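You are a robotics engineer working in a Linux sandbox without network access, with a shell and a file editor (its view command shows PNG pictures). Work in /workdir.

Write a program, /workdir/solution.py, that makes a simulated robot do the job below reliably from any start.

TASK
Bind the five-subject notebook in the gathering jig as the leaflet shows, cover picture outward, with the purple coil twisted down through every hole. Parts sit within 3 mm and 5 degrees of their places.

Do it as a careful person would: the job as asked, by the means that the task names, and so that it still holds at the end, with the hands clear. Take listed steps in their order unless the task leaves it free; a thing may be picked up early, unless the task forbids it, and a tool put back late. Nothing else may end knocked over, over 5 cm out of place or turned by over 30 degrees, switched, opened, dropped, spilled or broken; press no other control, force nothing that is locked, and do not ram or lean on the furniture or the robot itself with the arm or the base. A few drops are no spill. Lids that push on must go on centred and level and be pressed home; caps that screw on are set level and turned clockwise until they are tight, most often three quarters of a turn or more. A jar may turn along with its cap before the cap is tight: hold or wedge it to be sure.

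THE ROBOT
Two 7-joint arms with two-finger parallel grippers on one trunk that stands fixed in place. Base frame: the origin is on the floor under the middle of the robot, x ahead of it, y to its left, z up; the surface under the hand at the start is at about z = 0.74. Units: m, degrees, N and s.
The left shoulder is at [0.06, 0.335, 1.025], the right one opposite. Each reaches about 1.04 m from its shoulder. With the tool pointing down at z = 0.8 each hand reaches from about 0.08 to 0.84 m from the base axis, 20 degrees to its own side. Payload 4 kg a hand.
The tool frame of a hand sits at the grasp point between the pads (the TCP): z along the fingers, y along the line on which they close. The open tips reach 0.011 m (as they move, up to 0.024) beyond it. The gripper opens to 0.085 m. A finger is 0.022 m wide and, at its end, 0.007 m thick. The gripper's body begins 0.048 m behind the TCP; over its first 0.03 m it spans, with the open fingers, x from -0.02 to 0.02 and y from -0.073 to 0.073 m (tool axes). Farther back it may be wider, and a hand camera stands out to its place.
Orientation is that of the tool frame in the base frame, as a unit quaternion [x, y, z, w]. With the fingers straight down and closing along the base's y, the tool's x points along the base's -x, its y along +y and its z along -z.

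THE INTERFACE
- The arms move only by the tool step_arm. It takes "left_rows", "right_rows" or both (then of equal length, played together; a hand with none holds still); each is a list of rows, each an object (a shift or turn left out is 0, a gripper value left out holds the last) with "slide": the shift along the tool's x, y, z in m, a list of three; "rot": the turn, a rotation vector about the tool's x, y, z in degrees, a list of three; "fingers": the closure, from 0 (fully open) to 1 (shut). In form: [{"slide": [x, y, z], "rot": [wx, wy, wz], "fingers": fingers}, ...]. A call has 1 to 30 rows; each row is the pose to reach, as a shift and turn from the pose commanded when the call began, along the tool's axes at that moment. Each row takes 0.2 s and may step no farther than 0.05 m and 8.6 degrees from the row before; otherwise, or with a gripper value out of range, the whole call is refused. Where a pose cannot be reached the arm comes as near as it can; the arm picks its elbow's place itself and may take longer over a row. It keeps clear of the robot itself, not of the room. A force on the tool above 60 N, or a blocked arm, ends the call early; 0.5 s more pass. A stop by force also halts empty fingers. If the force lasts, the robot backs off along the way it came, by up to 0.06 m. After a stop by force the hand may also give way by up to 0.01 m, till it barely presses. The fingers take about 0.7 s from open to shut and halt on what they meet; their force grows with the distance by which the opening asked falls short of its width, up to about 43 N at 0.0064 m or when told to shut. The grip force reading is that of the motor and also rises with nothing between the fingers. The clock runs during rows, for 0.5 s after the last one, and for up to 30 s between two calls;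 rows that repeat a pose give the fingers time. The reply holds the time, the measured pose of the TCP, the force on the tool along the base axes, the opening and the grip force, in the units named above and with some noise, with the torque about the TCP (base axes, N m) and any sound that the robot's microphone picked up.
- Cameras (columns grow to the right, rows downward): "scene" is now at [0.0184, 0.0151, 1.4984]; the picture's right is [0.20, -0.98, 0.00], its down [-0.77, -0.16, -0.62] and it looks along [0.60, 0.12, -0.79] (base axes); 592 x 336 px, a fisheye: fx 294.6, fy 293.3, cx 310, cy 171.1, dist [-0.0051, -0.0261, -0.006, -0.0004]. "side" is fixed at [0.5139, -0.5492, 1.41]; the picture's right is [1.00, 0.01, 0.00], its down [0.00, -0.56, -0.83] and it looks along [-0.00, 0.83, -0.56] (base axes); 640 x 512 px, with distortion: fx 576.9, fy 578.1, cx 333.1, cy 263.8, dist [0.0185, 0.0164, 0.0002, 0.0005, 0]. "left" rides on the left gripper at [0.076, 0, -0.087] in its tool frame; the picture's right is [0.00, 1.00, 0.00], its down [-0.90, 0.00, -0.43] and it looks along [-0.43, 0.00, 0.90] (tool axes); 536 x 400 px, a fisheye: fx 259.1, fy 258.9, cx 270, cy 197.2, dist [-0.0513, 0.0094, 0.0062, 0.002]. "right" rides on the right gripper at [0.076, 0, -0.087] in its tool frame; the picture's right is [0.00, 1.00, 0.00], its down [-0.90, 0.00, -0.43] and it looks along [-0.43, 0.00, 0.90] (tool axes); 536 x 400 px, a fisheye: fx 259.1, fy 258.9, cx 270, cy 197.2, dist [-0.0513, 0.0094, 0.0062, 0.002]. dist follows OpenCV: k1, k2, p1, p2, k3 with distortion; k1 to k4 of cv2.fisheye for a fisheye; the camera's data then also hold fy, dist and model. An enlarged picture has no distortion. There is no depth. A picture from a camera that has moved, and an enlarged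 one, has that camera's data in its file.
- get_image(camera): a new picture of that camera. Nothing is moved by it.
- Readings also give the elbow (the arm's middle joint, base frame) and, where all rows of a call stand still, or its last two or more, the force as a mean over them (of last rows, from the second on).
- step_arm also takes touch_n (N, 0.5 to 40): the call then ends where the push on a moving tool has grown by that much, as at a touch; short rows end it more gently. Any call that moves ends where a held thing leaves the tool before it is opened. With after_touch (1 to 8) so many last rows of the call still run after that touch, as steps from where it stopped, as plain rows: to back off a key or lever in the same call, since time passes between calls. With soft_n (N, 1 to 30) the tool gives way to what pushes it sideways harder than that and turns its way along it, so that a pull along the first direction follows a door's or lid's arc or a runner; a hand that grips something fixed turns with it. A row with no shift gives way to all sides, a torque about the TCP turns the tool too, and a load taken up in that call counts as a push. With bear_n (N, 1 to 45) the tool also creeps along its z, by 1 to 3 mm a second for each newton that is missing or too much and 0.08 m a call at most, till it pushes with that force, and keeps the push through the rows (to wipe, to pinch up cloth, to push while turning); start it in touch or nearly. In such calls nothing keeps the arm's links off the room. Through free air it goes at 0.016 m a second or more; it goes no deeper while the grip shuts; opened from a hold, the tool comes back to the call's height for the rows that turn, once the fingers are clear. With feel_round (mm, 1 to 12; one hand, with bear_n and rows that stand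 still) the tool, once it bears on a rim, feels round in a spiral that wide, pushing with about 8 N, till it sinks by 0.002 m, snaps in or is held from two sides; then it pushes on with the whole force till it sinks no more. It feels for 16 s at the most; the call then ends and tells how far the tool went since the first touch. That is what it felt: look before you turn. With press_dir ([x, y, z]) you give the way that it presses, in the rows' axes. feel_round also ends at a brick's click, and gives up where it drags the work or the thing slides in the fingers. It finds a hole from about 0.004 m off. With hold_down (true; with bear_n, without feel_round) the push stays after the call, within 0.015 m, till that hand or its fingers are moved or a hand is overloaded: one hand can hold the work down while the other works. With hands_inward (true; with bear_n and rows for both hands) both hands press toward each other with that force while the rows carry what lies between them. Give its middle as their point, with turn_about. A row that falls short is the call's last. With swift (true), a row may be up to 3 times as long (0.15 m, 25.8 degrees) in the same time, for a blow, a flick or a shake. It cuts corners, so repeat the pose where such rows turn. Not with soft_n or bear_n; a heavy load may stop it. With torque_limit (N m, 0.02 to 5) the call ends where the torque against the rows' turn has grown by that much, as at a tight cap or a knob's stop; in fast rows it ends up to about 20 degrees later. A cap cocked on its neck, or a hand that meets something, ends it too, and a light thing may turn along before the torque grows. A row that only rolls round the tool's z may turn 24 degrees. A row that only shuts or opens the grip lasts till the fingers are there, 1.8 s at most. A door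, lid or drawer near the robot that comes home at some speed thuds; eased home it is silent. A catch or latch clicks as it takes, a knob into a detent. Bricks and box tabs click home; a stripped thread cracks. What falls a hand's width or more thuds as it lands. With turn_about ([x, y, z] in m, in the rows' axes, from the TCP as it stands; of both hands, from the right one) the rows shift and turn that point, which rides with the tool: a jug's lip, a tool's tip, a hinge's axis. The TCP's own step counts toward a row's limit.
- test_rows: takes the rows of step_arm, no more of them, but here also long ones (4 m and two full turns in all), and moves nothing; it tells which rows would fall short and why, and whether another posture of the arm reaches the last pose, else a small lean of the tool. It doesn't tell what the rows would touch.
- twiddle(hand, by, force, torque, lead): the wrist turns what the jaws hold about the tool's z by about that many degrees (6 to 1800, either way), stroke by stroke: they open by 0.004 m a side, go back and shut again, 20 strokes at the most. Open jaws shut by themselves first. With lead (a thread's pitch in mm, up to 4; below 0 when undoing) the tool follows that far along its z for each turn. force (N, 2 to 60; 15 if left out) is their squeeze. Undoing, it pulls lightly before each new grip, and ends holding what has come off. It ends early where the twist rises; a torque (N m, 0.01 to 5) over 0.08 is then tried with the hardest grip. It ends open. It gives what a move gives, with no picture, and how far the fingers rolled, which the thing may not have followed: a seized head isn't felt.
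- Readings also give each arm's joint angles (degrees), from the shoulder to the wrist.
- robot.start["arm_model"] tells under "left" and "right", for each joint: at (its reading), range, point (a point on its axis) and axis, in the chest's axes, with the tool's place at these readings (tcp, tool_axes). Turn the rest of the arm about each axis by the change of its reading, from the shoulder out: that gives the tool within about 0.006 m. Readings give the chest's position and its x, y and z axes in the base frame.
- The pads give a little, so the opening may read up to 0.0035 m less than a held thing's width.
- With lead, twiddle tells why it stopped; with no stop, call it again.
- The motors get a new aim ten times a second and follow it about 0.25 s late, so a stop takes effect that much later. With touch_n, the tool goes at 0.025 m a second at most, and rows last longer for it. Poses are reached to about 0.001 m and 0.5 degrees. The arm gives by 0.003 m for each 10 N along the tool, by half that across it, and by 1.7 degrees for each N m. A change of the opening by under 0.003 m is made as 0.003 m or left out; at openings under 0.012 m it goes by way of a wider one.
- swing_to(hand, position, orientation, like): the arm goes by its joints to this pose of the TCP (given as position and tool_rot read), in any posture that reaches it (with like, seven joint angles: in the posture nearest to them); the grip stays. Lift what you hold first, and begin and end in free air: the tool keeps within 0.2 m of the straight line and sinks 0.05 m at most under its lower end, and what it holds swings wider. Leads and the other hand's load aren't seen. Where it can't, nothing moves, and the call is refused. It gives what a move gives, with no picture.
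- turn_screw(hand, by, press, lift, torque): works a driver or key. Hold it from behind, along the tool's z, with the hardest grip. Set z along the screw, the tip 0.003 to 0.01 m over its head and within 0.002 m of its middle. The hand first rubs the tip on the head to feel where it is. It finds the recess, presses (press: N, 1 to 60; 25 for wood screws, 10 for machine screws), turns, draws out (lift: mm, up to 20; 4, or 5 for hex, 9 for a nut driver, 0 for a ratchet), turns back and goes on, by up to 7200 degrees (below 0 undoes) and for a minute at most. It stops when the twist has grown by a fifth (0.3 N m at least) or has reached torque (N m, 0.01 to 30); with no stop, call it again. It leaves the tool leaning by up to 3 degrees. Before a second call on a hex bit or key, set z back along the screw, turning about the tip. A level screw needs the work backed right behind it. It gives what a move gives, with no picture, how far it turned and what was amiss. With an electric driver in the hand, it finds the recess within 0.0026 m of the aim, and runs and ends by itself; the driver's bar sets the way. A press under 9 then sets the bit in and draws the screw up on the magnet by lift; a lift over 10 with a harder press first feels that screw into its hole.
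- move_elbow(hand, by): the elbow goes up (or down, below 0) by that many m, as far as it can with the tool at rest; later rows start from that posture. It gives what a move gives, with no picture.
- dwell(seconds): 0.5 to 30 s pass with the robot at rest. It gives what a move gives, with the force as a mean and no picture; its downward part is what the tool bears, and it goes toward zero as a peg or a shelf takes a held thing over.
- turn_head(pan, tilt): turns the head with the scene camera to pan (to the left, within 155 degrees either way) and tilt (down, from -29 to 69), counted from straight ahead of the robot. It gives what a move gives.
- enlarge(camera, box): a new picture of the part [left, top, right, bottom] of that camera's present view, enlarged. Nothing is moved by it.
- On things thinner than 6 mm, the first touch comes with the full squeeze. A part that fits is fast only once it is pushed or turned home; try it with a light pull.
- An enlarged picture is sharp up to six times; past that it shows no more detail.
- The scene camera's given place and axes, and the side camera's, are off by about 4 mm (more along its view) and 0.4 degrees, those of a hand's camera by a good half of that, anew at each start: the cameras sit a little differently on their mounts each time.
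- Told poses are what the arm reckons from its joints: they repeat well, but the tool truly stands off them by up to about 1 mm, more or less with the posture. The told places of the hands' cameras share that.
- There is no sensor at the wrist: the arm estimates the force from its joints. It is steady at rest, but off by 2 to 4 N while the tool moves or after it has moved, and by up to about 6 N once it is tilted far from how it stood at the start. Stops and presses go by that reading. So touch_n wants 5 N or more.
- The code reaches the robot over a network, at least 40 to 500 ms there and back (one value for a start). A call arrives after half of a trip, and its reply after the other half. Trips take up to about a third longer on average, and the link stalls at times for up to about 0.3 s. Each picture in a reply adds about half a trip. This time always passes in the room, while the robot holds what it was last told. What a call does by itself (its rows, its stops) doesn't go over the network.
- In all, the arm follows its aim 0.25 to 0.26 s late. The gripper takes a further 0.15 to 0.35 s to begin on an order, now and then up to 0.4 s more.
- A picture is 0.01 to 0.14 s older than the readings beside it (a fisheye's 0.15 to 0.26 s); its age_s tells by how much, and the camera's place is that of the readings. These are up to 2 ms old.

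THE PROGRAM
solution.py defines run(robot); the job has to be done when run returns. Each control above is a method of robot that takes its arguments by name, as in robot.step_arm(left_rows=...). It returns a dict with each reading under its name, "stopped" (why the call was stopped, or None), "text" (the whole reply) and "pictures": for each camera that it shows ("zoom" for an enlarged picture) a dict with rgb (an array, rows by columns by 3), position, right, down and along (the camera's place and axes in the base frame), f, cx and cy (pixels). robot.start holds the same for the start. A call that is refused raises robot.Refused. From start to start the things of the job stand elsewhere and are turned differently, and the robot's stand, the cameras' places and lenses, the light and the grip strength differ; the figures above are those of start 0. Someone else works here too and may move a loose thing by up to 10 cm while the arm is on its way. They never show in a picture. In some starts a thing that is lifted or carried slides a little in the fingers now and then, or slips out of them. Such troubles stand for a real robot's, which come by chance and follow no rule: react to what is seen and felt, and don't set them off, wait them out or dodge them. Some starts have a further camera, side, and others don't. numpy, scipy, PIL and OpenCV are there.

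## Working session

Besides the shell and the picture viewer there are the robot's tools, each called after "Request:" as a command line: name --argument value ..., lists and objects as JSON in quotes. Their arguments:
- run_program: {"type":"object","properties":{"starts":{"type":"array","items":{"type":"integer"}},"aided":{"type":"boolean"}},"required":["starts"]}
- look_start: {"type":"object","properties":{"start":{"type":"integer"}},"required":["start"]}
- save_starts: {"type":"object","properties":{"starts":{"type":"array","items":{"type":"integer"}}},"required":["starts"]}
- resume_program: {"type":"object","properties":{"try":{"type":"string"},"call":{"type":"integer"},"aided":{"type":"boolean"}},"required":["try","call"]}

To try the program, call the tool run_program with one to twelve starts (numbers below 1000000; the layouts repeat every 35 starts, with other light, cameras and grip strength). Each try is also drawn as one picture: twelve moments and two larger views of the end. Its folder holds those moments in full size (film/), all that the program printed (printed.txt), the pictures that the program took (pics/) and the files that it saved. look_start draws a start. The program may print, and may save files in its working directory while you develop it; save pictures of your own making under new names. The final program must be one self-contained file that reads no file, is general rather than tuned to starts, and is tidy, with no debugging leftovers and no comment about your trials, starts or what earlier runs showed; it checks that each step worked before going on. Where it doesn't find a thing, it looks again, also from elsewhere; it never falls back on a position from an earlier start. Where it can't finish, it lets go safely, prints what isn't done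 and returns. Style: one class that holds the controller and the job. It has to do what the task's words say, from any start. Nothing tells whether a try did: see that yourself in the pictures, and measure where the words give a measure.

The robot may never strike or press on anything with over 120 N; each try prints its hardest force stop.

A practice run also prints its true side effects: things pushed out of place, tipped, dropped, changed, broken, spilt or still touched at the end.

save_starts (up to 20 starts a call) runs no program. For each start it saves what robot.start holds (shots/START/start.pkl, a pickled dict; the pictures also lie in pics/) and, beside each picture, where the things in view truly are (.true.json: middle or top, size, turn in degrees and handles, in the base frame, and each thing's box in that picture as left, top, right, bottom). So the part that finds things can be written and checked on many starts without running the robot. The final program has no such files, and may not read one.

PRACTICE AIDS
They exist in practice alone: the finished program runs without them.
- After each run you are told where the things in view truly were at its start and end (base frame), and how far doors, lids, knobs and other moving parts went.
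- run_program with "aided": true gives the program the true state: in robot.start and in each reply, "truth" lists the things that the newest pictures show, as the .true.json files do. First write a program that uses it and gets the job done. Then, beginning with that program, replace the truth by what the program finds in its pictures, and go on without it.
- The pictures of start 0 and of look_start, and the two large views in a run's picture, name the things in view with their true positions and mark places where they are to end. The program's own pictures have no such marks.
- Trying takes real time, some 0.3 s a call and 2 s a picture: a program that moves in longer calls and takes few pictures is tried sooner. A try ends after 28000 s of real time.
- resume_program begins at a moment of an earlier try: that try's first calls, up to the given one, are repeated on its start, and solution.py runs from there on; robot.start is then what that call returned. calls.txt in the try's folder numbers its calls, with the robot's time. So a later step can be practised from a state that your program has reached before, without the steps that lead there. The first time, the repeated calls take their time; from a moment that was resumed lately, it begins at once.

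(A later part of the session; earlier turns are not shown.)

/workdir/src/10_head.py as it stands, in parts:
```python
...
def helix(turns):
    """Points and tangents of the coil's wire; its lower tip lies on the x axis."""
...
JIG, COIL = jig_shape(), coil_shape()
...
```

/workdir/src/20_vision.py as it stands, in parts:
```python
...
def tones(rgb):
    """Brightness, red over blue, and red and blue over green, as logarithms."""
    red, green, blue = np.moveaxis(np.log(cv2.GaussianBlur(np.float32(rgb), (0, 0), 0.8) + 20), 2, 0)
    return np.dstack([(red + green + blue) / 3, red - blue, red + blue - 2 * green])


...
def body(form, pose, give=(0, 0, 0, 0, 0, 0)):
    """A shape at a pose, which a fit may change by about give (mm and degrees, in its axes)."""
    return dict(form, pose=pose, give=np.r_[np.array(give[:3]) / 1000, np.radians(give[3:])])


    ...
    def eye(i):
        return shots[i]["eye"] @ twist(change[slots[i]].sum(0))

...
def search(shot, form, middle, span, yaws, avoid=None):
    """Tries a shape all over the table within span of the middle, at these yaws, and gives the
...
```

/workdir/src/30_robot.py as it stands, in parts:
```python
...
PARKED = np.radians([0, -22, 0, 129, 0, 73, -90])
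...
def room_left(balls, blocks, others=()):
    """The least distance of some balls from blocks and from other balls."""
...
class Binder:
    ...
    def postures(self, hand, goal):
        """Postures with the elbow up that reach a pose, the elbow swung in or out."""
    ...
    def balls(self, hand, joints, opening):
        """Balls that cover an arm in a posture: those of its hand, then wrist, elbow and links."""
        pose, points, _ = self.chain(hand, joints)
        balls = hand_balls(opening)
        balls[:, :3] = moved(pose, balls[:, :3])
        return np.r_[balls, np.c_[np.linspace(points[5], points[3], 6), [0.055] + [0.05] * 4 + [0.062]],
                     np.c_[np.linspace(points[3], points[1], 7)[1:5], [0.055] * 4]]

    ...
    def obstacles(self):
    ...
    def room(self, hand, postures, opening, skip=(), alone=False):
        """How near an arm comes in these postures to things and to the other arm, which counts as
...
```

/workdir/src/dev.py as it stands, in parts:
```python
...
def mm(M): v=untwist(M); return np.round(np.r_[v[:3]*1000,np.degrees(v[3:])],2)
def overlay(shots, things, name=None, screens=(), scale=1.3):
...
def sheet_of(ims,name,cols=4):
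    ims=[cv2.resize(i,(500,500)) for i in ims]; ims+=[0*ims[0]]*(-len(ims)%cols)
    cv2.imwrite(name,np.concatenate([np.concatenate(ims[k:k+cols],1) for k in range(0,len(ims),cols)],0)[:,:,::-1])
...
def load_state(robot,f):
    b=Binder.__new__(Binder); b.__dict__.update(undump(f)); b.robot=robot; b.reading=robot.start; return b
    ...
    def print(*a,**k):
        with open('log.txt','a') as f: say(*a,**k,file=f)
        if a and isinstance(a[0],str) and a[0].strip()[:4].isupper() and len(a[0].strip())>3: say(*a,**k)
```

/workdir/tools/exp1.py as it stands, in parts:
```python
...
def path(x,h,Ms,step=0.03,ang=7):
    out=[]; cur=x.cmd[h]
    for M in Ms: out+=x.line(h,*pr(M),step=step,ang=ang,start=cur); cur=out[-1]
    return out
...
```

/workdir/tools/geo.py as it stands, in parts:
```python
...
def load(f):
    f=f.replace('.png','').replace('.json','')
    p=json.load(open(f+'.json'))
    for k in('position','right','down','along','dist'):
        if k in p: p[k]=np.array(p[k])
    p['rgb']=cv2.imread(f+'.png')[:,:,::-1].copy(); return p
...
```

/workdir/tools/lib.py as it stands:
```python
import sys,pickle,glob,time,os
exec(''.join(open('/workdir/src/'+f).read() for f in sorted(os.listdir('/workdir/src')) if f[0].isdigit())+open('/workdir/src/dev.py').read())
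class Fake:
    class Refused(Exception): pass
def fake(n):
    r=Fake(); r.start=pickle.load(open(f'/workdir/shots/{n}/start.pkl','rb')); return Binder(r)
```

```bash
cd /workdir; cat > /tmp/a.py <<'E'
exec(open('/workdir/tools/lib.py').read())
def ld(f):
    class R: start=pickle.load(open('/workdir/shots/0/start.pkl','rb'))
    b=load_state(R,f); b.reading=dict(b.reading); return b
for s,q in ((46,np.radians([15,50,-6,42,-10,73,46])),(47,PARKED)):
    b=ld(f'/workdir/runs/033_start{s}/end.pkl')
    b.reading['right_joint angles']=np.degrees(PARKED); b.reading['left_gripper_width']=0.013
    print(s,mm(b.aim['left']),mm(b.aim['right']))
    for j in b.postures('left',b.aim['left'])[:2]:
        b.reading['left_joint angles']=np.degrees(j)
        print(np.degrees(j).round(), 'ends',b.room('left',[j],.013),b.room('left',[q],.013))
        start,joints=j,q
        up, aside = np.radians(-15) * np.eye(7)[1], np.radians(20) * np.eye(7)[0]
        middle = (start + joints) / 2
        folded = np.r_[PARKED[:6], middle[6]]
        routes = [[], [middle + up], [start + up, joints + up], [middle + up + aside],[middle + up - aside], [folded], [start + up, folded, joints + up]]
        for route in routes:
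            stops = [start] + route + [joints]
            way = np.concatenate([np.linspace(a, c, 20) for a, c in zip(stops, stops[1:])])
            r=[b.room('left',[w],.013) for w in way]; k=np.argmin(r); B=b.balls('left',way[k],.013)
            print(len(route),k,round(r[k],4),{n:round(room_left(B,bl),3) for n,bl in b.obstacles().items() if room_left(B,bl)<.03})
E
python3 /tmp/a.py
```

```text
46 [ 579.57  186.68 1029.02  106.89  117.22   49.47] [ 202.9  -328.61 1013.48 -127.27  127.28   -0.  ]
[  45.   19.   17.   99.   35.   46. -147.] ends 0.01630397704159274 0.0717249219521326
0 1 0.0158 {'trunk': np.float64(0.016)}
1 0 0.0163 {'trunk': np.float64(0.016)}
2 0 0.0163 {'trunk': np.float64(0.016)}
1 21 0.0032 {'trunk': np.float64(0.003)}
1 0 0.0163 {'trunk': np.float64(0.016)}
1 0 0.0163 {'trunk': np.float64(0.016)}
3 0 0.0163 {'trunk': np.float64(0.016)}
[  60.   21.   38.  100.   24.   42. -137.] ends -0.024653347647145003 0.0717249219521326
0 1 -0.0267 {'trunk': np.float64(-0.027)}
1 0 -0.0247 {'trunk': np.float64(-0.025)}
2 0 -0.0247 {'trunk': np.float64(-0.025)}
1 0 -0.0247 {'trunk': np.float64(-0.025)}
1 0 -0.0247 {'trunk': np.float64(-0.025)}
1 0 -0.0247 {'trunk': np.float64(-0.025)}
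3 0 -0.0247 {'trunk': np.float64(-0.025)}
47 [ 618.32  157.91 1042.1    93.96 -114.63   64.52] [ 203.06 -328.54 1013.45  127.28 -127.28   -0.01]
[-22.  33. -24.  87. -44.  56. 127.] ends 0.0047312465386936675 0.056547943771324674
0 0 0.0047 {'wall': np.float64(0.005)}
1 0 0.0047 {'wall': np.float64(0.005)}
2 0 0.0047 {'wall': np.float64(0.005)}
1 0 0.0047 {'wall': np.float64(0.005)}
1 0 0.0047 {'wall': np.float64(0.005)}
1 0 0.0047 {'wall': np.float64(0.005)}
3 0 0.0047 {'wall': np.float64(0.005)}
[ -6.  30.   1.  88. -57.  65. 135.] ends 0.04578364935898382 0.056547943771324674
0 0 0.0458 {}
1 0 0.0458 {}
2 0 0.0458 {}
1 0 0.0458 {}
1 13 0.0018 {'wall': np.float64(0.002)}
1 0 0.0458 {}
3 0 0.0458 {}
```

```bash
cd /workdir/runs/033_start50; ls n*.jpg | tail -3; cp $(ls n*.jpg | tail -3 | head -1) ../../v/a.jpg
```

```text
n012.jpg
n013.jpg
n014.jpg
```

View /workdir/v/a.jpg

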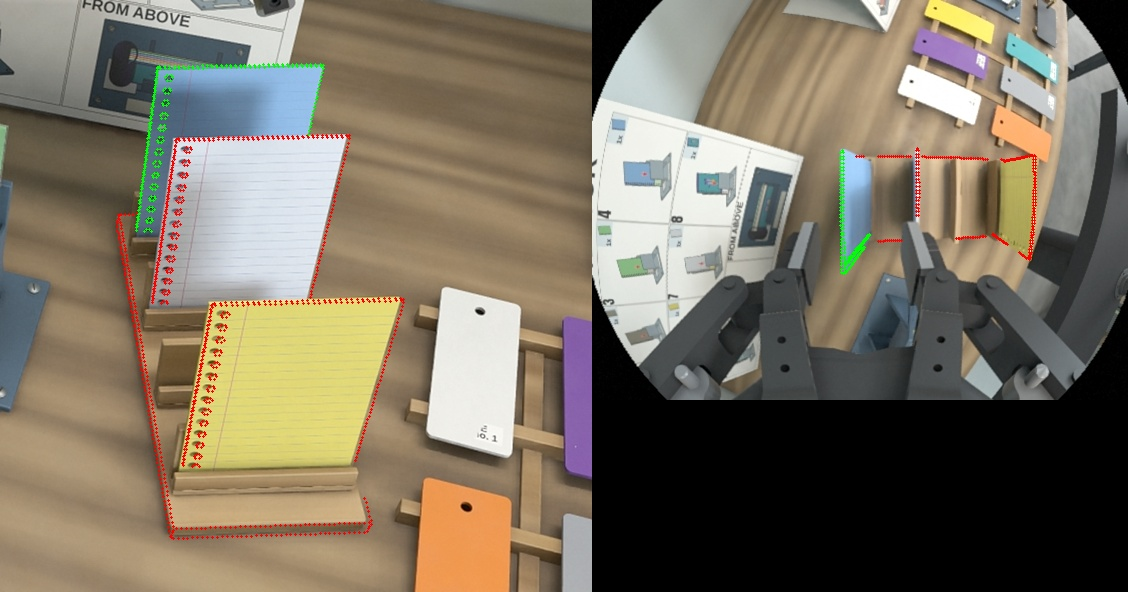

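```bash
cd /workdir/runs; grep -E '^ +-?[0-9]+ az|^BACK|^anchor' 033_start52/log.txt | sed -E 's/ F \[.*//; s/ +/ /g' | awk '{print}' | cut -c1-110 | head -130
```

```text
anchor [-1.34 1.17 -0.62 0.21 0.15 0.18] 0.87
 0 az -130 coil [ 0.5 -0.2 12.6 -0.5 -0.3] 0.99 cover [0.2 1.9 0.4] 0.98 lag 0 (-57)
 0 az -130 coil [ 0.2 -0. 11.5 -0.1 -0.1] 0.98 cover [0.2 1.9 0.4] 0.99 lag 0 (-75)
anchor [ 0.48 0.97 0.2 -0.03 0.11 0.04] 0.95
 -118 az -130 coil [-0.6 -1.8 10.6 -0.2 -0.1] 0.99 cover [-0.5 0.6 -0.2] 0.94 lag -118 (-129)
 -118 az -130 coil [-0.1 1. 5.8 0.4 0. ] 0.98 cover [-0.5 0.8 -0.1] 0.96 lag 0 (-21)
 -118 az -130 coil [ 0.6 0.1 0.4 -0. -0.1] 0.93 cover [-0.5 0.7 -0.1] 0.95 lag 0 (-17)
 -167 az -190 coil [-0.5 0. -0.3 0.4 -0. ] 0.94 cover [-0.4 0.5 -0.2] 0.97 lag 10 (46)
 -148 az -250 coil [-0.8 0.4 0.1 0.7 -0.1] 0.89 cover [ 0.1 0.8 -0.3] 0.95 lag 79 (108)
BACK -148.79999999999663 79.20000000000056 0.0004984820061229193
 -88 az -190 coil [-0.4 1.8 1.6 -0.3 -0.2] 0.96 cover [-0.1 0.7 -0. ] 0.97 lag 0 (-32)
 -148 az -250 coil [-0.2 0.9 0.2 0.5 -0.2] 0.96 cover [-0. 0.7 -0.2] 0.96 lag 0 (25)
 -148 az -130 coil [ 0.5 0.4 -0.2 0.2 -0.6] 0.95 cover [-0.1 0.7 -0.1] 0.97 lag 0 (21)
 -208 az -190 coil [ 0.5 0.7 0.8 0.4 -0.3] 0.93 cover [ 0.1 1.3 -0.1] 0.96 lag 0 (21)
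 -268 az -250 coil [-0.2 0.8 0.8 0.1 -0.2] 0.94 cover [ 0. 2.5 -0.1] 0.95 lag 0 (25)
 -268 az -130 coil [ 0.3 0.3 0.5 -0.1 -0.4] 0.94 cover [ 0.1 2.5 -0.1] 0.95 lag 0 (25)
 -328 az -190 coil [-0.2 1.2 0.3 0.2 0.1] 0.96 cover [ 0.1 2.5 -0.2] 0.96 lag 0 (-187)
 -388 az -250 coil [ 0. 1.2 1.7 0.3 -0.3] 0.93 cover [-1.1 0.5 0.3] 0.44 lag 0 (118)
 -388 az -130 coil [ 0.9 1.2 1.5 0.1 -0.6] 0.93 cover [-0.8 4.6 -0. ] 0.95 lag 0 (-115)
 -448 az -190 coil [ 0.6 0.6 1.7 0.4 -0.2] 0.95 cover [-0.1 3.2 -0.1] 0.95 lag 0 (-68)
 -508 az -250 coil [-0.5 1.2 -0.1 0.2 0.3] 0.95 cover [-0. 2.8 -0.2] 0.95 lag 0 (-7)
 -508 az -130 coil [ 0.6 1. 0.1 -0.3 -0.3] 0.94 cover [ 0.1 2.9 -0.2] 0.96 lag 0 (-7)
 -568 az -190 coil [-0.5 -0.2 1.3 0.1 0.1] 0.94 cover [-0.2 2.3 -0.1] 0.95 lag 0 (21)
 -628 az -250 coil [ 0.3 -0.7 0.2 0. -0.2] 0.94 cover [-0.1 2. -0.1] 0.98 lag 0 (25)
 -628 az -130 coil [-0.7 -0.2 0.3 -0.1 -0.3] 0.94 cover [-0. 2. -0.1] 0.94 lag 0 (25)
 -688 az -190 coil [ 0.5 -0.3 0.8 -0. -0.2] 0.95 cover [ 0.1 1.9 -0.1] 0.95 lag 0 (-161)
 -748 az -250 coil [-0.4 0.6 1.8 -0. 0.1] 0.97 cover [-1.1 3.6 0. ] 0.96 lag 0 (-107)
 -748 az -130 coil [-0.2 0.7 1. -0.2 -0.2] 0.94 cover [-0.1 3.1 -0.2] 0.97 lag 0 (-107)
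 -808 az -190 coil [ 0.2 -0.2 1.8 0.2 -0.3] 0.97 cover [-0.5 2.9 0. ] 0.95 lag 0 (-50)
 -868 az -250 coil [ 0.4 -0.2 1. 0.2 0.2] 0.97 cover [-0.1 2.7 -0.1] 0.95 lag 0 (10)
 -868 az -130 coil [-0.6 0.7 0.6 -0.1 -0.1] 0.96 cover [-0. 2. -0.1] 0.94 lag 0 (18)
 -928 az -190 coil [ 0. 0.6 0.5 -0. -0. ] 0.94 cover [ 0.1 1.7 -0. ] 0.95 lag 0 (21)
 -988 az -250 coil [ 1.1 -0.2 2.2 -0. -0.7] 0.89 cover [ 0.1 2.3 -1. ] 0.41 lag 0 (25)
 -988 az -130 coil [ 1. 0.5 1.8 0.2 -0.6] 0.92 cover [-1.4 1.2 0.6] 0.46 lag 0 (25)
 -1048 az -190 coil [ 0.9 0.1 0.8 -0. -0.3] 0.95 cover [-1.3 3.7 -0.1] 0.93 lag 0 (-176)
 -1108 az -250 coil [-0.5 0.1 1. 0.2 0.5] 0.95 cover [-1.2 3. -0.2] 0.96 lag 0 (-107)
 -1108 az -130 coil [ 0. -0.2 0.9 -0.3 0.1] 0.96 cover [-0.3 2.6 -0. ] 0.94 lag 0 (-107)
 -1168 az -190 coil [-0.3 1.1 0.9 -0. 0. ] 0.96 cover [-0.1 1.9 0. ] 0.95 lag 0 (-35)
 -1228 az -250 coil [-0.3 -0.3 0.2 0. 0.2] 0.96 cover [-0.1 1.3 -0.1] 0.95 lag 0 (18)
 -1228 az -130 coil [-0.2 -0.1 0.4 -0.2 -0. ] 0.96 cover [ 0. 1.3 -0. ] 0.95 lag 0 (18)
 -1288 az -190 coil [ 0.1 -0.2 0.4 0.1 0.2] 0.93 cover [ 0.1 1.1 -0. ] 0.95 lag 0 (21)
 -1334 az -250 coil [ 0.4 1.2 1.7 -0.1 -0. ] 0.95 cover [-0.6 1.2 0.2] 0.46 lag 14 (43)
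 -1334 az -130 coil [ 1.1 0.9 1.3 -0.2 -0. ] 0.92 cover [-0.4 0.7 0.4] 0.44 lag 0 (25)
 -1394 az -190 coil [ 0.6 -0.1 1.9 -0. -0. ] 0.95 cover [-1.7 4. -0.1] 0.88 lag 0 (-194)
 -1454 az -250 coil [ 1.1 0.8 0.8 -0.1 -0.1] 0.95 cover [-0.6 3.4 -0.1] 0.90 lag 0 (-125)
 -1454 az -130 coil [ 1.2 0.6 1. -0.4 -0.1] 0.95 cover [-0.4 3.3 -0.1] 0.92 lag 0 (-118)
 -1514 az -190 coil [ 0.7 0.5 1. -0.2 0. ] 0.97 cover [-0.5 3.2 0. ] 0.92 lag 0 (-57)
 -1343 az -250 coil [ 2.2 -0.5 2.3 -0.1 -1. ] 0.88 cover [ 0.1 2.3 -1.5] 0.42 lag 230 (248)
BACK -1343.9999999999789 230.4000000000007 0.0015912735480825462
 -1363 az -190 coil [-1.5 0.6 0.9 -0.2 0. ] 0.96 cover [-0.1 1.1 0.1] 0.96 lag -79 (-277)
 -1423 az -250 coil [ 0.1 0.5 1.4 -0.1 0. ] 0.98 cover [-0.7 3.5 -0.1] 0.95 lag 0 (-154)
 -1423 az -130 coil [ 0.7 0.3 1.3 -0.3 -0.2] 0.96 cover [-0.5 3.4 0.1] 0.95 lag 0 (-147)
 -1598 az -190 coil [-0.1 0.3 1.4 -0.1 -0. ] 0.95 cover [-0.7 3. -0.1] 0.95 lag -115 (-125)
 -1669 az -250 coil [-0.1 1.7 1. -0. 0.1] 0.96 cover [-0.1 3.1 -0.1] 0.94 lag -10 (-25)
 -1669 az -130 coil [ 1.6 1. 1.3 -0.2 -0.2] 0.94 cover [-0.2 3. 0. ] 0.92 lag 0 (-14)
 -1729 az -190 coil [0.3 1.2 0.8 0.1 0. ] 0.95 cover [-0.3 2.3 -0.1] 0.95 lag 0 (10)
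 -1720 az -250 coil [-0.8 1.8 1.2 0.2 0.1] 0.91 cover [-0.7 1. 0.5] 0.43 lag 68 (79)
BACK -1720.7999999999752 68.40000000000055 0.0011977026740988487
 -1711 az -190 coil [-0.4 0.7 0.9 -0.3 -0.4] 0.97 cover [-0.4 1.1 -0. ] 0.95 lag -50 (-61)
 -1771 az -250 coil [-0.1 0.8 0.8 0.1 0.1] 0.96 cover [-0.4 1.4 -0. ] 0.97 lag 0 (50)
 -1771 az -130 coil [ 0.8 0.3 0.8 -0. -0.1] 0.97 cover [-0.3 1.5 -0. ] 0.96 lag 0 (54)
 -1831 az -190 coil [-0.3 1. 0.7 0. 0. ] 0.93 cover [-0.1 1.8 -0. ] 0.96 lag 0 (108)
 -1891 az -250 coil [-0.6 0. 1.3 -0.1 -0. ] 0.96 cover [-1. 2.4 -0. ] 0.95 lag 0 (176)
 -1891 az -130 coil [-0.4 0.1 1.2 -0.3 -0.2] 0.96 cover [-1.2 2.5 -0. ] 0.95 lag 0 (180)
 -1969 az -190 coil [-0.5 -0.7 1.8 0.3 0.1] 0.94 cover [-1.1 2.1 -0. ] 0.96 lag -17 (-345)
 -2072 az -250 coil [-0.2 -0.7 1.6 0.1 0.1] 0.93 cover [-1. 1.8 0.1] 0.96 lag -43 (-266)
 -2075 az -130 coil [-0.4 -0.1 1.2 -0.1 0. ] 0.95 cover [-0.8 1.7 0.1] 0.93 lag -3 (-223)
 -2135 az -190 coil [-1.1 -0.6 1.5 -0. 0.1] 0.95 cover [-0.9 1.7 -0. ] 0.98 lag 0 (-158)
 -2195 az -250 coil [ 0.2 -0.1 1.2 0. 0.2] 0.94 cover [-0.4 2.1 -0. ] 0.93 lag 0 (-100)
 -2195 az -130 coil [-0.4 0.1 0.9 -0. 0.1] 0.97 cover [-0.2 2.2 -0. ] 0.93 lag 0 (-97)
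 -2255 az -190 coil [-0.2 0.1 1.2 0.1 0.2] 0.96 cover [-0.4 1.9 0.1] 0.95 lag 0 (-35)
 -2315 az -250 coil [ 0.1 0.2 1. -0.2 0. ] 0.91 cover [-0.5 2.2 -0.1] 0.91 lag 0 (18)
 -2315 az -130 coil [ 0.2 0.1 0.9 -0.3 -0. ] 0.94 cover [-0.3 2.2 0.1] 0.95 lag 0 (21)
 -2375 az -190 coil [ 0.6 -0.2 1.3 -0.3 -0.3] 0.89 cover [-0.8 2.1 -0. ] 0.92 lag 0 (43)
 -2399 az -250 coil [ 0.2 -0.5 0.8 0. 0. ] 0.90 cover [-1.5 2.8 -0.1] 0.95 lag 36 (46)
BACK -2399.9999999999673 36.00000000000051 0.003105543190029736
 -2339 az -190 coil [-2.8 0.7 2. -0.2 -0.1] 0.93 cover [-1. 2.3 0.1] 0.95 lag 0 (10)
 -2399 az -250 coil [ 1. 0.2 1.3 0. -0.5] 0.94 cover [-0.5 3.4 0. ] 0.93 lag 0 (10)
 -2399 az -130 coil [ 0.5 0.5 0.8 0.1 -0.2] 0.96 cover [-0.5 3.4 -0. ] 0.93 lag 0 (10)
 -2459 az -190 coil [ 0.2 0.7 1.1 -0. -0.2] 0.90 cover [-0.7 2.9 0. ] 0.95 lag 0 (-197)
 -2519 az -250 coil [0.1 0.2 1.7 0.2 0. ] 0.94 cover [-1.1 3.5 0. ] 0.95 lag 0 (-140)
anchor [-1.01 -1.35 0.34 -0.2 0.09 0.12] 0.72
 -2519 az -130 coil [ 0.4 2.4 -0.5 -1.1 1.1] 0.92 cover [-1.5 1.8 0.1] 0.37 lag 0 (-133)
 -2579 az -190 coil [ 2.4 -0.4 1.5 0.3 -0.7] 1.00 cover [-0.6 2.8 0.3] 0.89 lag 0 (-89)
 -2639 az -250 coil [-0.2 0.2 0.6 0.3 -0.5] 0.92 cover [-1.5 2.5 0.3] 0.93 lag 0 (-21)
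 -2639 az -130 coil [-0.4 1.4 -0.4 -1. 1.4] 0.98 cover [-0.9 2.7 0.3] 0.89 lag 0 (-14)
 -2699 az -190 coil [0.2 0.7 0.5 0.6 0.2] 0.93 cover [-0.2 1.2 0.3] 0.94 lag 0 (18)
 -2759 az -250 coil [-0.2 0.6 0.8 0.6 0.3] 1.00 cover [-0.8 1.7 0.4] 0.89 lag 0 (10)
 -2759 az -130 coil [-0.1 1.4 -0.5 -1. 1.5] 0.95 cover [-0.3 1.6 0.4] 0.95 lag 0 (10)
 -2819 az -190 coil [ 1.4 0.4 0.1 -0.1 -0.7] 0.95 cover [0. 1.9 0.2] 0.93 lag 0 (21)
 -2879 az -250 coil [-0.4 0.6 2.2 0. 0. ] 0.98 cover [-1.7 2.3 0.4] 0.91 lag 0 (-140)
 -2879 az -130 coil [-1.1 1.2 -0.5 -0.7 1.2] 0.99 cover [-1. 2.3 0.4] 0.96 lag 0 (-129)
 -2939 az -190 coil [ 0.1 0.2 1.8 0.1 -0.5] 0.86 cover [ 0.2 -0.2 -0. ] 0.17 lag 0 (136)
 -2999 az -250 coil [-0.7 0.5 0.4 0.5 0.4] 0.97 cover [-1.2 2.1 0.4] 0.93 lag 0 (-14)
 -2999 az -130 coil [-1.1 1.3 -0.5 -0.9 1.5] 0.98 cover [-0.7 2.3 0.3] 0.96 lag 0 (-7)
 -3059 az -190 coil [-0.8 0.6 1. 0.3 0.3] 0.96 cover [-0.5 1.9 0.4] 0.95 lag 0 (21)
 -3119 az -250 coil [-0.1 0.9 1.1 0.5 0.1] 0.98 cover [-0.7 2. 0.4] 0.95 lag 0 (7)
 -3119 az -130 coil [-0.4 1.2 -0.4 -0.8 1.1] 0.98 cover [-0.7 2.1 0.3] 0.94 lag 0 (10)
 -3179 az -190 coil [-0.2 0.4 1.5 0.1 0. ] 0.95 cover [-1.3 2.1 0.4] 0.93 lag 0 (21)
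 -3239 az -250 coil [-0.2 0.1 1.1 0.2 0.2] 0.96 cover [-1.3 2.2 0.4] 0.90 lag 0 (-129)
 -3239 az -130 coil [-0.5 0.9 -0.4 -0.7 1.1] 0.97 cover [-0.9 2.3 0.3] 0.95 lag 0 (-129)
 -3299 az -190 coil [-0.6 0.4 1.2 0.2 0.1] 0.98 cover [-1.1 2.2 0.4] 0.98 lag 0 (-68)
 -3359 az -250 coil [-0.3 0.6 1.4 0.2 0.2] 0.95 cover [-1.3 2.2 0.4] 0.94 lag 0 (-7)
 -3359 az -130 coil [-0.8 0.9 -0.3 -0.4 0.8] 0.97 cover [-1.3 2.5 0.3] 0.98 lag 0 (-10)
 -3419 az -190 coil [-0.2 0.1 0.7 0.2 0.1] 0.95 cover [-1.3 2. 0.3] 0.96 lag 0 (21)
 -3479 az -250 coil [ 1.2 0.6 1.4 0.1 -0.3] 1.00 cover [-0.7 2.4 0.4] 0.97 lag 0 (0)
 -3479 az -130 coil [ 0.1 0.8 -0.3 -0.5 0.8] 0.99 cover [-0.7 2.5 0.3] 0.98 lag 0 (3)
 -3525 az -190 coil [ 0.1 0.6 0.6 -0.2 -0.2] 0.95 cover [-0.7 2.3 0.4] 0.98 lag 14 (28)
 -3585 az -250 coil [-0.6 0.4 0.9 0.5 0.4] 0.96 cover [-1.2 2.3 0.4] 0.95 lag 0 (57)
 -3585 az -130 coil [-0.5 1. -0.4 -0.6 0.9] 0.97 cover [-0.8 2.4 0.3] 0.98 lag 0 (-143)
 -3645 az -190 coil [ 0.4 0.3 1.7 -0.1 -0.1] 0.96 cover [-1.5 2.3 0.3] 0.96 lag 0 (-89)
 -3705 az -250 coil [-0.5 0.6 0.8 -0.1 -0. ] 0.93 cover [-1.3 2.4 0.4] 0.98 lag 0 (180)
 -3705 az -130 coil [-0.8 0.5 -0.2 -0.1 0.4] 0.92 cover [-1.1 2.4 0.3] 0.98 lag 0 (-25)
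 -3765 az -190 coil [-1.1 0.4 1.9 0.3 0. ] 0.96 cover [-1.1 2.4 0.5] 1.00 lag 0 (7)
 -3879 az -250 coil [ 0.2 0.3 0.2 0.3 -0. ] 0.96 cover [-0.9 2.7 0.4] 1.00 lag -53 (-269)
 -3879 az -130 coil [-0.4 0.6 -0.3 -0.2 0.4] 0.97 cover [-1. 2.6 0.3] 0.95 lag 0 (-212)
 -3939 az -190 coil [ 0.8 0.4 0.2 -0.1 -0.5] 0.96 cover [-1. 2.8 0.3] 1.00 lag 0 (-158)
 -3999 az -250 coil [ 0.8 0.3 1.4 -0.1 -0. ] 0.80 cover [0. 0.1 0. ] 0.24 lag 0 (111)
 -3999 az -130 coil [ 0.6 0.9 0. -0.4 0.3] 0.96 cover [-1. 3.4 0.4] 0.98 lag 0 (-97)
 -4059 az -190 coil [ 0.8 0.2 0.7 0. -0.1] 0.96 cover [-0.1 2. 0.5] 1.00 lag 0 (-35)
 -4119 az -250 coil [ 1. 0.3 0.7 0.2 -0.3] 0.93 cover [-0.5 2.3 0.4] 0.97 lag 0 (25)
 -4115 az -130 coil [-0.6 0.9 -0.3 -0.5 0.7] 0.92 cover [-0.7 2.6 0.3] 0.97 lag 3 (230)
 -4143 az -190 coil [ 0.3 0.3 0.8 0. -0.1] 0.95 cover [-1.3 2.3 0.3] 0.95 lag 32 (57)
BACK -4143.599999999946 32.40000000000051 0.0025381115166234897
 -4083 az -130 coil [ 0.6 0.6 1.1 0.2 -0.7] 0.95 cover [-0.9 2.4 0.4] 0.98 lag 0 (-10)
 -4143 az -190 coil [0.1 0.9 1.2 0.1 0.3] 0.96 cover [-0.4 2.2 0.5] 0.97 lag 0 (28)
 -4203 az -250 coil [ 0.1 0.8 0.8 -0.2 0.2] 0.99 cover [-0.7 2.1 0.4] 0.99 lag 0 (-244)
 -4203 az -130 coil [-0.1 0.6 -0.2 -0.2 0.6] 0.98 cover [-0.8 2.1 0.3] 0.98 lag 0 (-3)
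 -4263 az -190 coil [ 0.2 0.6 1. -0.2 0.1] 0.92 cover [-0.3 2.1 0.5] 0.96 lag 0 (-183)
 -4323 az -250 coil [ 0.2 0.7 1.1 -0.1 -0.2] 0.94 cover [-0.8 2. 0.4] 0.99 lag 0 (-125)
```

```bash
cd /workdir; cat > tools/k1.py <<'E'
exec(open('/workdir/tools/lib.py').read())
import re
def gauges(run):
    L=[]
    for n in 'p1000 p2000 p3000 p4000 p5000 p5500 threaded end'.split():
        f=f'/workdir/runs/{run}/{n}_log.pkl'
        if os.path.exists(f): L+=[e for e in pickle.load(open(f,'rb')) if 'gauge' in e]
    lines=[l for l in open(f'/workdir/runs/{run}/log.txt') if re.match(r'^ +-?\d+ az',l)]
    assert len(L)==len(lines)
    total=0
    for e,l in zip(L,lines):
        lag=round(float(re.search(r'lag (-?\d+)',l)[1])/3.6)*3.6
        e['dead']=e['phase']-total; e['lag']=lag; total+=lag
    return L,total
def shot_of(e):
    s=dict(e['gauge']); s['rgb']=cv2.imdecode(s.pop('jpg'),1); s['tones']=tones(s['rgb']); return s
if __name__=='__main__':
  for s in (39,40,41,42,44,45,48,52):
    L,total=gauges(f'033_start{s}')
    T=[re.search(r's\((\S+) (\S+) (\S+)\|(\S+)',l) for l in open(f'/workdir/runs/033_start{s}/log.txt') if l.startswith('   T')]
    T=[t for t in T if t]
    print(s,'first yaw',T[0][4],'end yaw',[t[4] for t in T[-6:]],'dead end',round(L[-1]['dead']+5760),'est',round(L[-1]['phase']+5760), 'z',[t[3] for t in T[-6:]])
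E
python3 tools/k1.py; for s in 39 40 42 45 52; do grep '^   T' runs/033_start$s/log.txt | tail -7 | sed -E 's/\|[^)]*//g' ; echo; done
```

```text
39 first yaw -5 end yaw ['-2', '-2', '-2', '-2', '0', '0'] dead end 90 est 0 z ['0.3', '-0.7', '-1.1', '-0.9', '-0.5', '-0.5']
40 first yaw -6 end yaw ['9', '9', '9', '9', '7', '7'] dead end -60 est 1 z ['1.4', '-0.5', '-0.7', '-0.9', '-0.7', '-0.7']
41 first yaw -3 end yaw ['-2', '-2', '-2', '-2', '-3', '-3'] dead end 36 est 0 z ['0.4', '-0.5', '-1.1', '-0.9', '-0.7', '-0.7']
42 first yaw -8 end yaw ['-9', '-9', '-9', '-9', '-10', '-10'] dead end 54 est 0 z ['0.3', '-0.5', '-1.1', '-0.7', '-1.7', '-1.7']
44 first yaw -1 end yaw ['-7', '-7', '-8', '-8', '-8', '-8'] dead end 65 est 0 z ['0.4', '-1.3', '-0.9', '-0.7', '-1.7', '-1.7']
45 first yaw -4 end yaw ['10', '10', '10', '10', '9', '9'] dead end 40 est 0 z ['-0.5', '-0.5', '-1.1', '-0.7', '-0.7', '-0.7']
48 first yaw 10 end yaw ['3', '4', '4', '4', '4', '4'] dead end 0 est 4 z ['0.4', '-0.4', '-0.9', '-0.7', '-0.7', '-0.7']
52 first yaw 4 end yaw ['15', '14', '14', '14', '17', '17'] dead end 0 est 0 z ['1.4', '0.4', '-0.9', '-0.7', '-0.7', '-0.7']
   T b(-2.1 1.1 -0.7) p(-4.2 1.1 -0.0) p(-6.2 1.1 -0.4) p(-9.1 0.1 -0.9) p(-11.3 0.1 -0.2) p(-13.2 1.1 -0.6) f(-15.4 3.1 0.0) s(-9.4 59.1 6.2)
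   T b(-1.1 1.1 -0.5) p(-3.0 0.1 -0.8) p(-5.2 0.1 -0.2) p(-8.1 0.1 -0.7) p(-10.3 0.1 -0.1) p(-13.2 0.1 -0.6) f(-15.2 1.1 -0.9) s(-8.3 59.1 0.3)
   T b(-1.1 1.1 -0.5) p(-3.0 0.1 -0.8) p(-5.2 0.1 -0.2) p(-8.1 0.1 -0.7) p(-10.3 0.1 -0.1) p(-13.2 0.1 -0.6) f(-15.2 1.1 -0.9) s(-8.1 57.1 -0.7)
   T b(-1.1 1.1 -0.5) p(-3.0 0.1 -0.8) p(-6.2 0.1 -0.4) p(-9.3 0.1 0.1) p(-11.3 0.1 -0.2) p(-14.2 0.1 -0.8) f(-16.4 1.1 -0.1) s(-10.1 57.1 -1.1)
   T b(-1.1 1.1 -0.5) p(-3.0 0.1 -0.8) p(-6.2 0.1 -0.4) p(-9.3 0.1 0.1) p(-11.3 0.1 -0.2) p(-14.2 0.1 -0.8) f(-16.4 1.1 -0.1) s(-9.1 57.1 -0.9)
   T b(-1.1 1.1 -0.5) p(-3.0 0.1 -0.8) p(-5.2 1.1 -0.2) p(-8.1 1.1 -0.7) p(-10.3 0.1 -0.1) p(-13.2 0.1 -0.6) f(-15.2 1.1 -0.9) s(-7.2 57.1 -0.5)
   T b(-1.1 1.1 -0.5) p(-3.0 0.1 -0.8) p(-5.2 1.1 -0.2) p(-8.1 1.1 -0.7) p(-10.3 0.1 -0.1) p(-13.2 0.1 -0.6) f(-15.2 1.1 -0.9) s(-7.2 57.1 -0.5)

   T b(-1.1 0.1 -0.5) p(-3.0 0.1 -0.8) p(-6.2 0.1 -0.4) p(-8.1 0.1 -0.7) p(-10.3 0.1 -0.1) p(-13.2 0.1 -0.6) f(-15.2 1.1 -0.9) s(-8.4 58.1 6.4)
   T b(-1.1 1.1 -0.5) p(-3.2 0.1 0.2) p(-6.2 0.1 -0.4) p(-8.1 0.1 -0.7) p(-11.3 0.1 -0.2) p(-13.2 1.1 -0.6) f(-15.4 2.1 0.0) s(-7.5 58.1 1.4)
   T b(-1.1 1.1 -0.5) p(-3.0 1.1 -0.8) p(-6.2 0.1 -0.4) p(-8.1 0.1 -0.7) p(-11.3 0.1 -0.2) p(-13.2 1.1 -0.6) f(-15.4 2.1 0.0) s(-7.2 57.1 -0.5)
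   T b(-1.1 1.1 -0.5) p(-3.0 1.1 -0.8) p(-6.2 0.1 -0.4) p(-8.1 0.1 -0.7) p(-11.3 0.1 -0.2) p(-13.2 1.1 -0.6) f(-15.4 2.1 0.0) s(-8.1 57.1 -0.7)
   T b(-1.1 1.1 -0.5) p(-3.0 1.1 -0.8) p(-6.2 0.1 -0.4) p(-8.1 0.1 -0.7) p(-11.3 0.1 -0.2) p(-13.2 1.1 -0.6) f(-15.4 2.1 0.0) s(-9.1 57.1 -0.9)
   T b(-1.1 1.1 -0.5) p(-3.0 1.1 -0.8) p(-6.2 0.1 -0.4) p(-8.1 0.1 -0.7) p(-11.3 0.1 -0.2) p(-13.2 1.1 -0.6) f(-15.4 2.1 0.0) s(-8.1 58.1 -0.7)
   T b(-1.1 1.1 -0.5) p(-3.0 1.1 -0.8) p(-6.2 0.1 -0.4) p(-8.1 0.1 -0.7) p(-11.3 0.1 -0.2) p(-13.2 1.1 -0.6) f(-15.4 2.1 0.0) s(-8.1 58.1 -0.7)

   T b(-2.1 1.1 -0.7) p(-4.2 1.1 -0.0) p(-6.2 1.1 -0.4) p(-8.1 0.1 -0.7) p(-11.3 0.1 -0.2) p(-13.2 1.1 -0.6) f(-15.4 1.1 0.0) s(-8.4 58.1 6.4)
   T b(-1.1 1.1 -0.5) p(-3.2 1.1 0.2) p(-6.2 0.1 -0.4) p(-8.1 0.1 -0.7) p(-10.3 0.1 -0.1) p(-13.2 0.1 -0.6) f(-15.2 1.1 -0.9) s(-8.3 58.1 0.3)
   T b(-1.1 1.1 -0.5) p(-3.0 1.1 -0.8) p(-6.2 0.1 -0.4) p(-8.1 0.1 -0.7) p(-10.3 0.1 -0.1) p(-13.2 0.1 -0.6) f(-15.2 1.1 -0.9) s(-7.2 57.1 -0.5)
   T b(-1.1 1.1 -0.5) p(-3.0 1.1 -0.8) p(-5.2 0.1 -0.2) p(-8.1 0.1 -0.7) p(-11.3 0.1 -0.2) p(-13.2 0.1 -0.6) f(-15.2 1.1 -0.9) s(-10.1 57.1 -1.1)
   T b(-1.1 1.1 -0.5) p(-3.0 1.1 -0.8) p(-5.2 0.1 -0.2) p(-8.1 0.1 -0.7) p(-10.3 0.1 -0.1) p(-12.2 0.1 -0.4) f(-15.2 1.1 -0.9) s(-8.1 57.1 -0.7)
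   T b(-1.1 1.1 -0.5) p(-3.0 1.1 -0.8) p(-5.2 0.1 -0.2) p(-8.1 0.1 -0.7) p(-10.3 0.1 -0.1) p(-12.2 0.1 -0.4) f(-14.2 1.1 -0.8) s(-8.0 59.1 -1.7)
   T b(-1.1 1.1 -0.5) p(-3.0 1.1 -0.8) p(-5.2 0.1 -0.2) p(-8.1 0.1 -0.7) p(-10.3 0.1 -0.1) p(-13.2 0.1 -0.6) f(-15.2 1.1 -0.9) s(-8.0 59.1 -1.7)

   T b(-1.1 1.1 -0.5) p(-3.0 1.1 -0.8) p(-6.2 0.1 -0.4) p(-8.1 0.1 -0.7) p(-10.3 0.1 -0.1) p(-13.2 1.1 -0.6) f(-15.2 2.1 -0.9) s(-7.2 58.1 5.5)
   T b(-1.1 2.1 -0.5) p(-3.0 1.1 -0.8) p(-6.2 0.1 -0.4) p(-8.1 0.1 -0.7) p(-10.3 0.1 -0.1) p(-13.2 1.1 -0.6) f(-15.2 2.1 -0.9) s(-7.2 59.1 -0.5)
   T b(-1.1 2.1 -0.5) p(-3.0 1.1 -0.8) p(-6.2 0.1 -0.4) p(-8.1 0.1 -0.7) p(-10.3 0.1 -0.1) p(-13.2 1.1 -0.6) f(-15.2 2.1 -0.9) s(-7.2 58.1 -0.5)
   T b(-1.1 2.1 -0.5) p(-3.0 1.1 -0.8) p(-5.2 0.1 -0.2) p(-8.1 0.1 -0.7) p(-10.3 0.1 -0.1) p(-12.2 1.1 -0.4) f(-15.2 1.1 -0.9) s(-10.1 58.1 -1.1)
   T b(-1.1 2.1 -0.5) p(-3.0 1.1 -0.8) p(-6.2 0.1 -0.4) p(-8.1 0.1 -0.7) p(-10.3 0.1 -0.1) p(-13.2 1.1 -0.6) f(-15.2 1.1 -0.9) s(-8.1 58.1 -0.7)
   T b(-1.1 2.1 -0.5) p(-3.0 1.1 -0.8) p(-6.2 0.1 -0.4) p(-8.1 0.1 -0.7) p(-10.3 0.1 -0.1) p(-13.2 1.1 -0.6) f(-15.2 1.1 -0.9) s(-8.1 58.1 -0.7)
   T b(-1.1 2.1 -0.5) p(-3.0 1.1 -0.8) p(-6.2 0.1 -0.4) p(-8.1 0.1 -0.7) p(-10.3 0.1 -0.1) p(-13.2 1.1 -0.6) f(-15.2 1.1 -0.9) s(-8.1 58.1 -0.7)

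   T b(-1.1 0.1 -0.5) p(-4.0 0.1 -1.0) p(-6.2 0.1 -0.4) p(-8.1 0.1 -0.7) p(-11.3 0.1 -0.2) p(-13.2 0.1 -0.6) f(-15.4 1.1 0.0) s(-8.5 58.1 7.3)
   T b(-2.1 0.1 -0.7) p(-4.2 0.1 -0.0) p(-6.2 0.1 -0.4) p(-9.1 0.1 -0.9) p(-11.3 0.1 -0.2) p(-13.2 0.1 -0.6) f(-15.4 1.1 0.0) s(-7.5 57.1 1.4)
   T b(-1.1 1.1 -0.5) p(-3.0 0.1 -0.8) p(-5.2 0.1 -0.2) p(-8.1 0.1 -0.7) p(-11.3 0.1 -0.2) p(-13.2 0.1 -0.6) f(-15.4 1.1 0.0) s(-7.3 57.1 0.4)
   T b(-1.1 1.1 -0.5) p(-3.0 0.1 -0.8) p(-7.2 0.1 -0.5) p(-9.3 0.1 0.1) p(-11.3 0.1 -0.2) p(-14.2 0.1 -0.8) f(-16.4 1.1 -0.1) s(-9.1 57.1 -0.9)
   T b(-1.1 1.1 -0.5) p(-3.0 0.1 -0.8) p(-6.2 0.1 -0.4) p(-9.3 0.1 0.1) p(-11.3 0.1 -0.2) p(-13.2 0.1 -0.6) f(-15.4 1.1 0.0) s(-8.1 57.1 -0.7)
   T b(-1.1 1.1 -0.5) p(-3.0 0.1 -0.8) p(-5.2 1.1 -0.2) p(-8.1 1.1 -0.7) p(-11.3 0.1 -0.2) p(-13.2 0.1 -0.6) f(-15.4 1.1 0.0) s(-8.1 58.1 -0.7)
   T b(-1.1 1.1 -0.5) p(-3.0 0.1 -0.8) p(-5.2 1.1 -0.2) p(-8.1 1.1 -0.7) p(-11.3 0.1 -0.2) p(-13.2 0.1 -0.6) f(-15.4 1.1 0.0) s(-8.1 58.1 -0.7)
```

```bash
cd /workdir; cat > /tmp/b.py <<'E'
__name__='x'; exec(open('/workdir/tools/k1.py').read())
L,_=gauges('033_start52')
ims=[]
for e in L:
    if abs(e['lag'])>45 and len(ims)<6:
        s=shot_of(e); im=overlay([s],[body(dict(COIL,points=helix(np.arange(0,1,.05))[0],tangents=helix(np.arange(0,1,.05))[1]),e['pose'])],scale=1)
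        ims.append(im[:,:,::-1]); print(e['phase'],e['lag'])
sheet_of(ims,'/workdir/v/a.png',3)
E
python3 /tmp/b.py; cd runs/033_start52; python3 -c "
import cv2,glob,numpy as np
f=sorted(glob.glob('n*.jpg'))[-6:]; ims=[cv2.resize(cv2.imread(x),(450,450)) for x in f]
cv2.imwrite('/workdir/v/b.png',np.concatenate([np.concatenate(ims[:3],1),np.concatenate(ims[3:],1)],0))"
```

```text
9.627854069549358e-13 -118.8
-227.9999999999972 79.2
-1574.3999999999796 230.4
-1283.9999999999789 -79.2
-1483.1999999999775 -115.2
-1789.1999999999757 68.4
```

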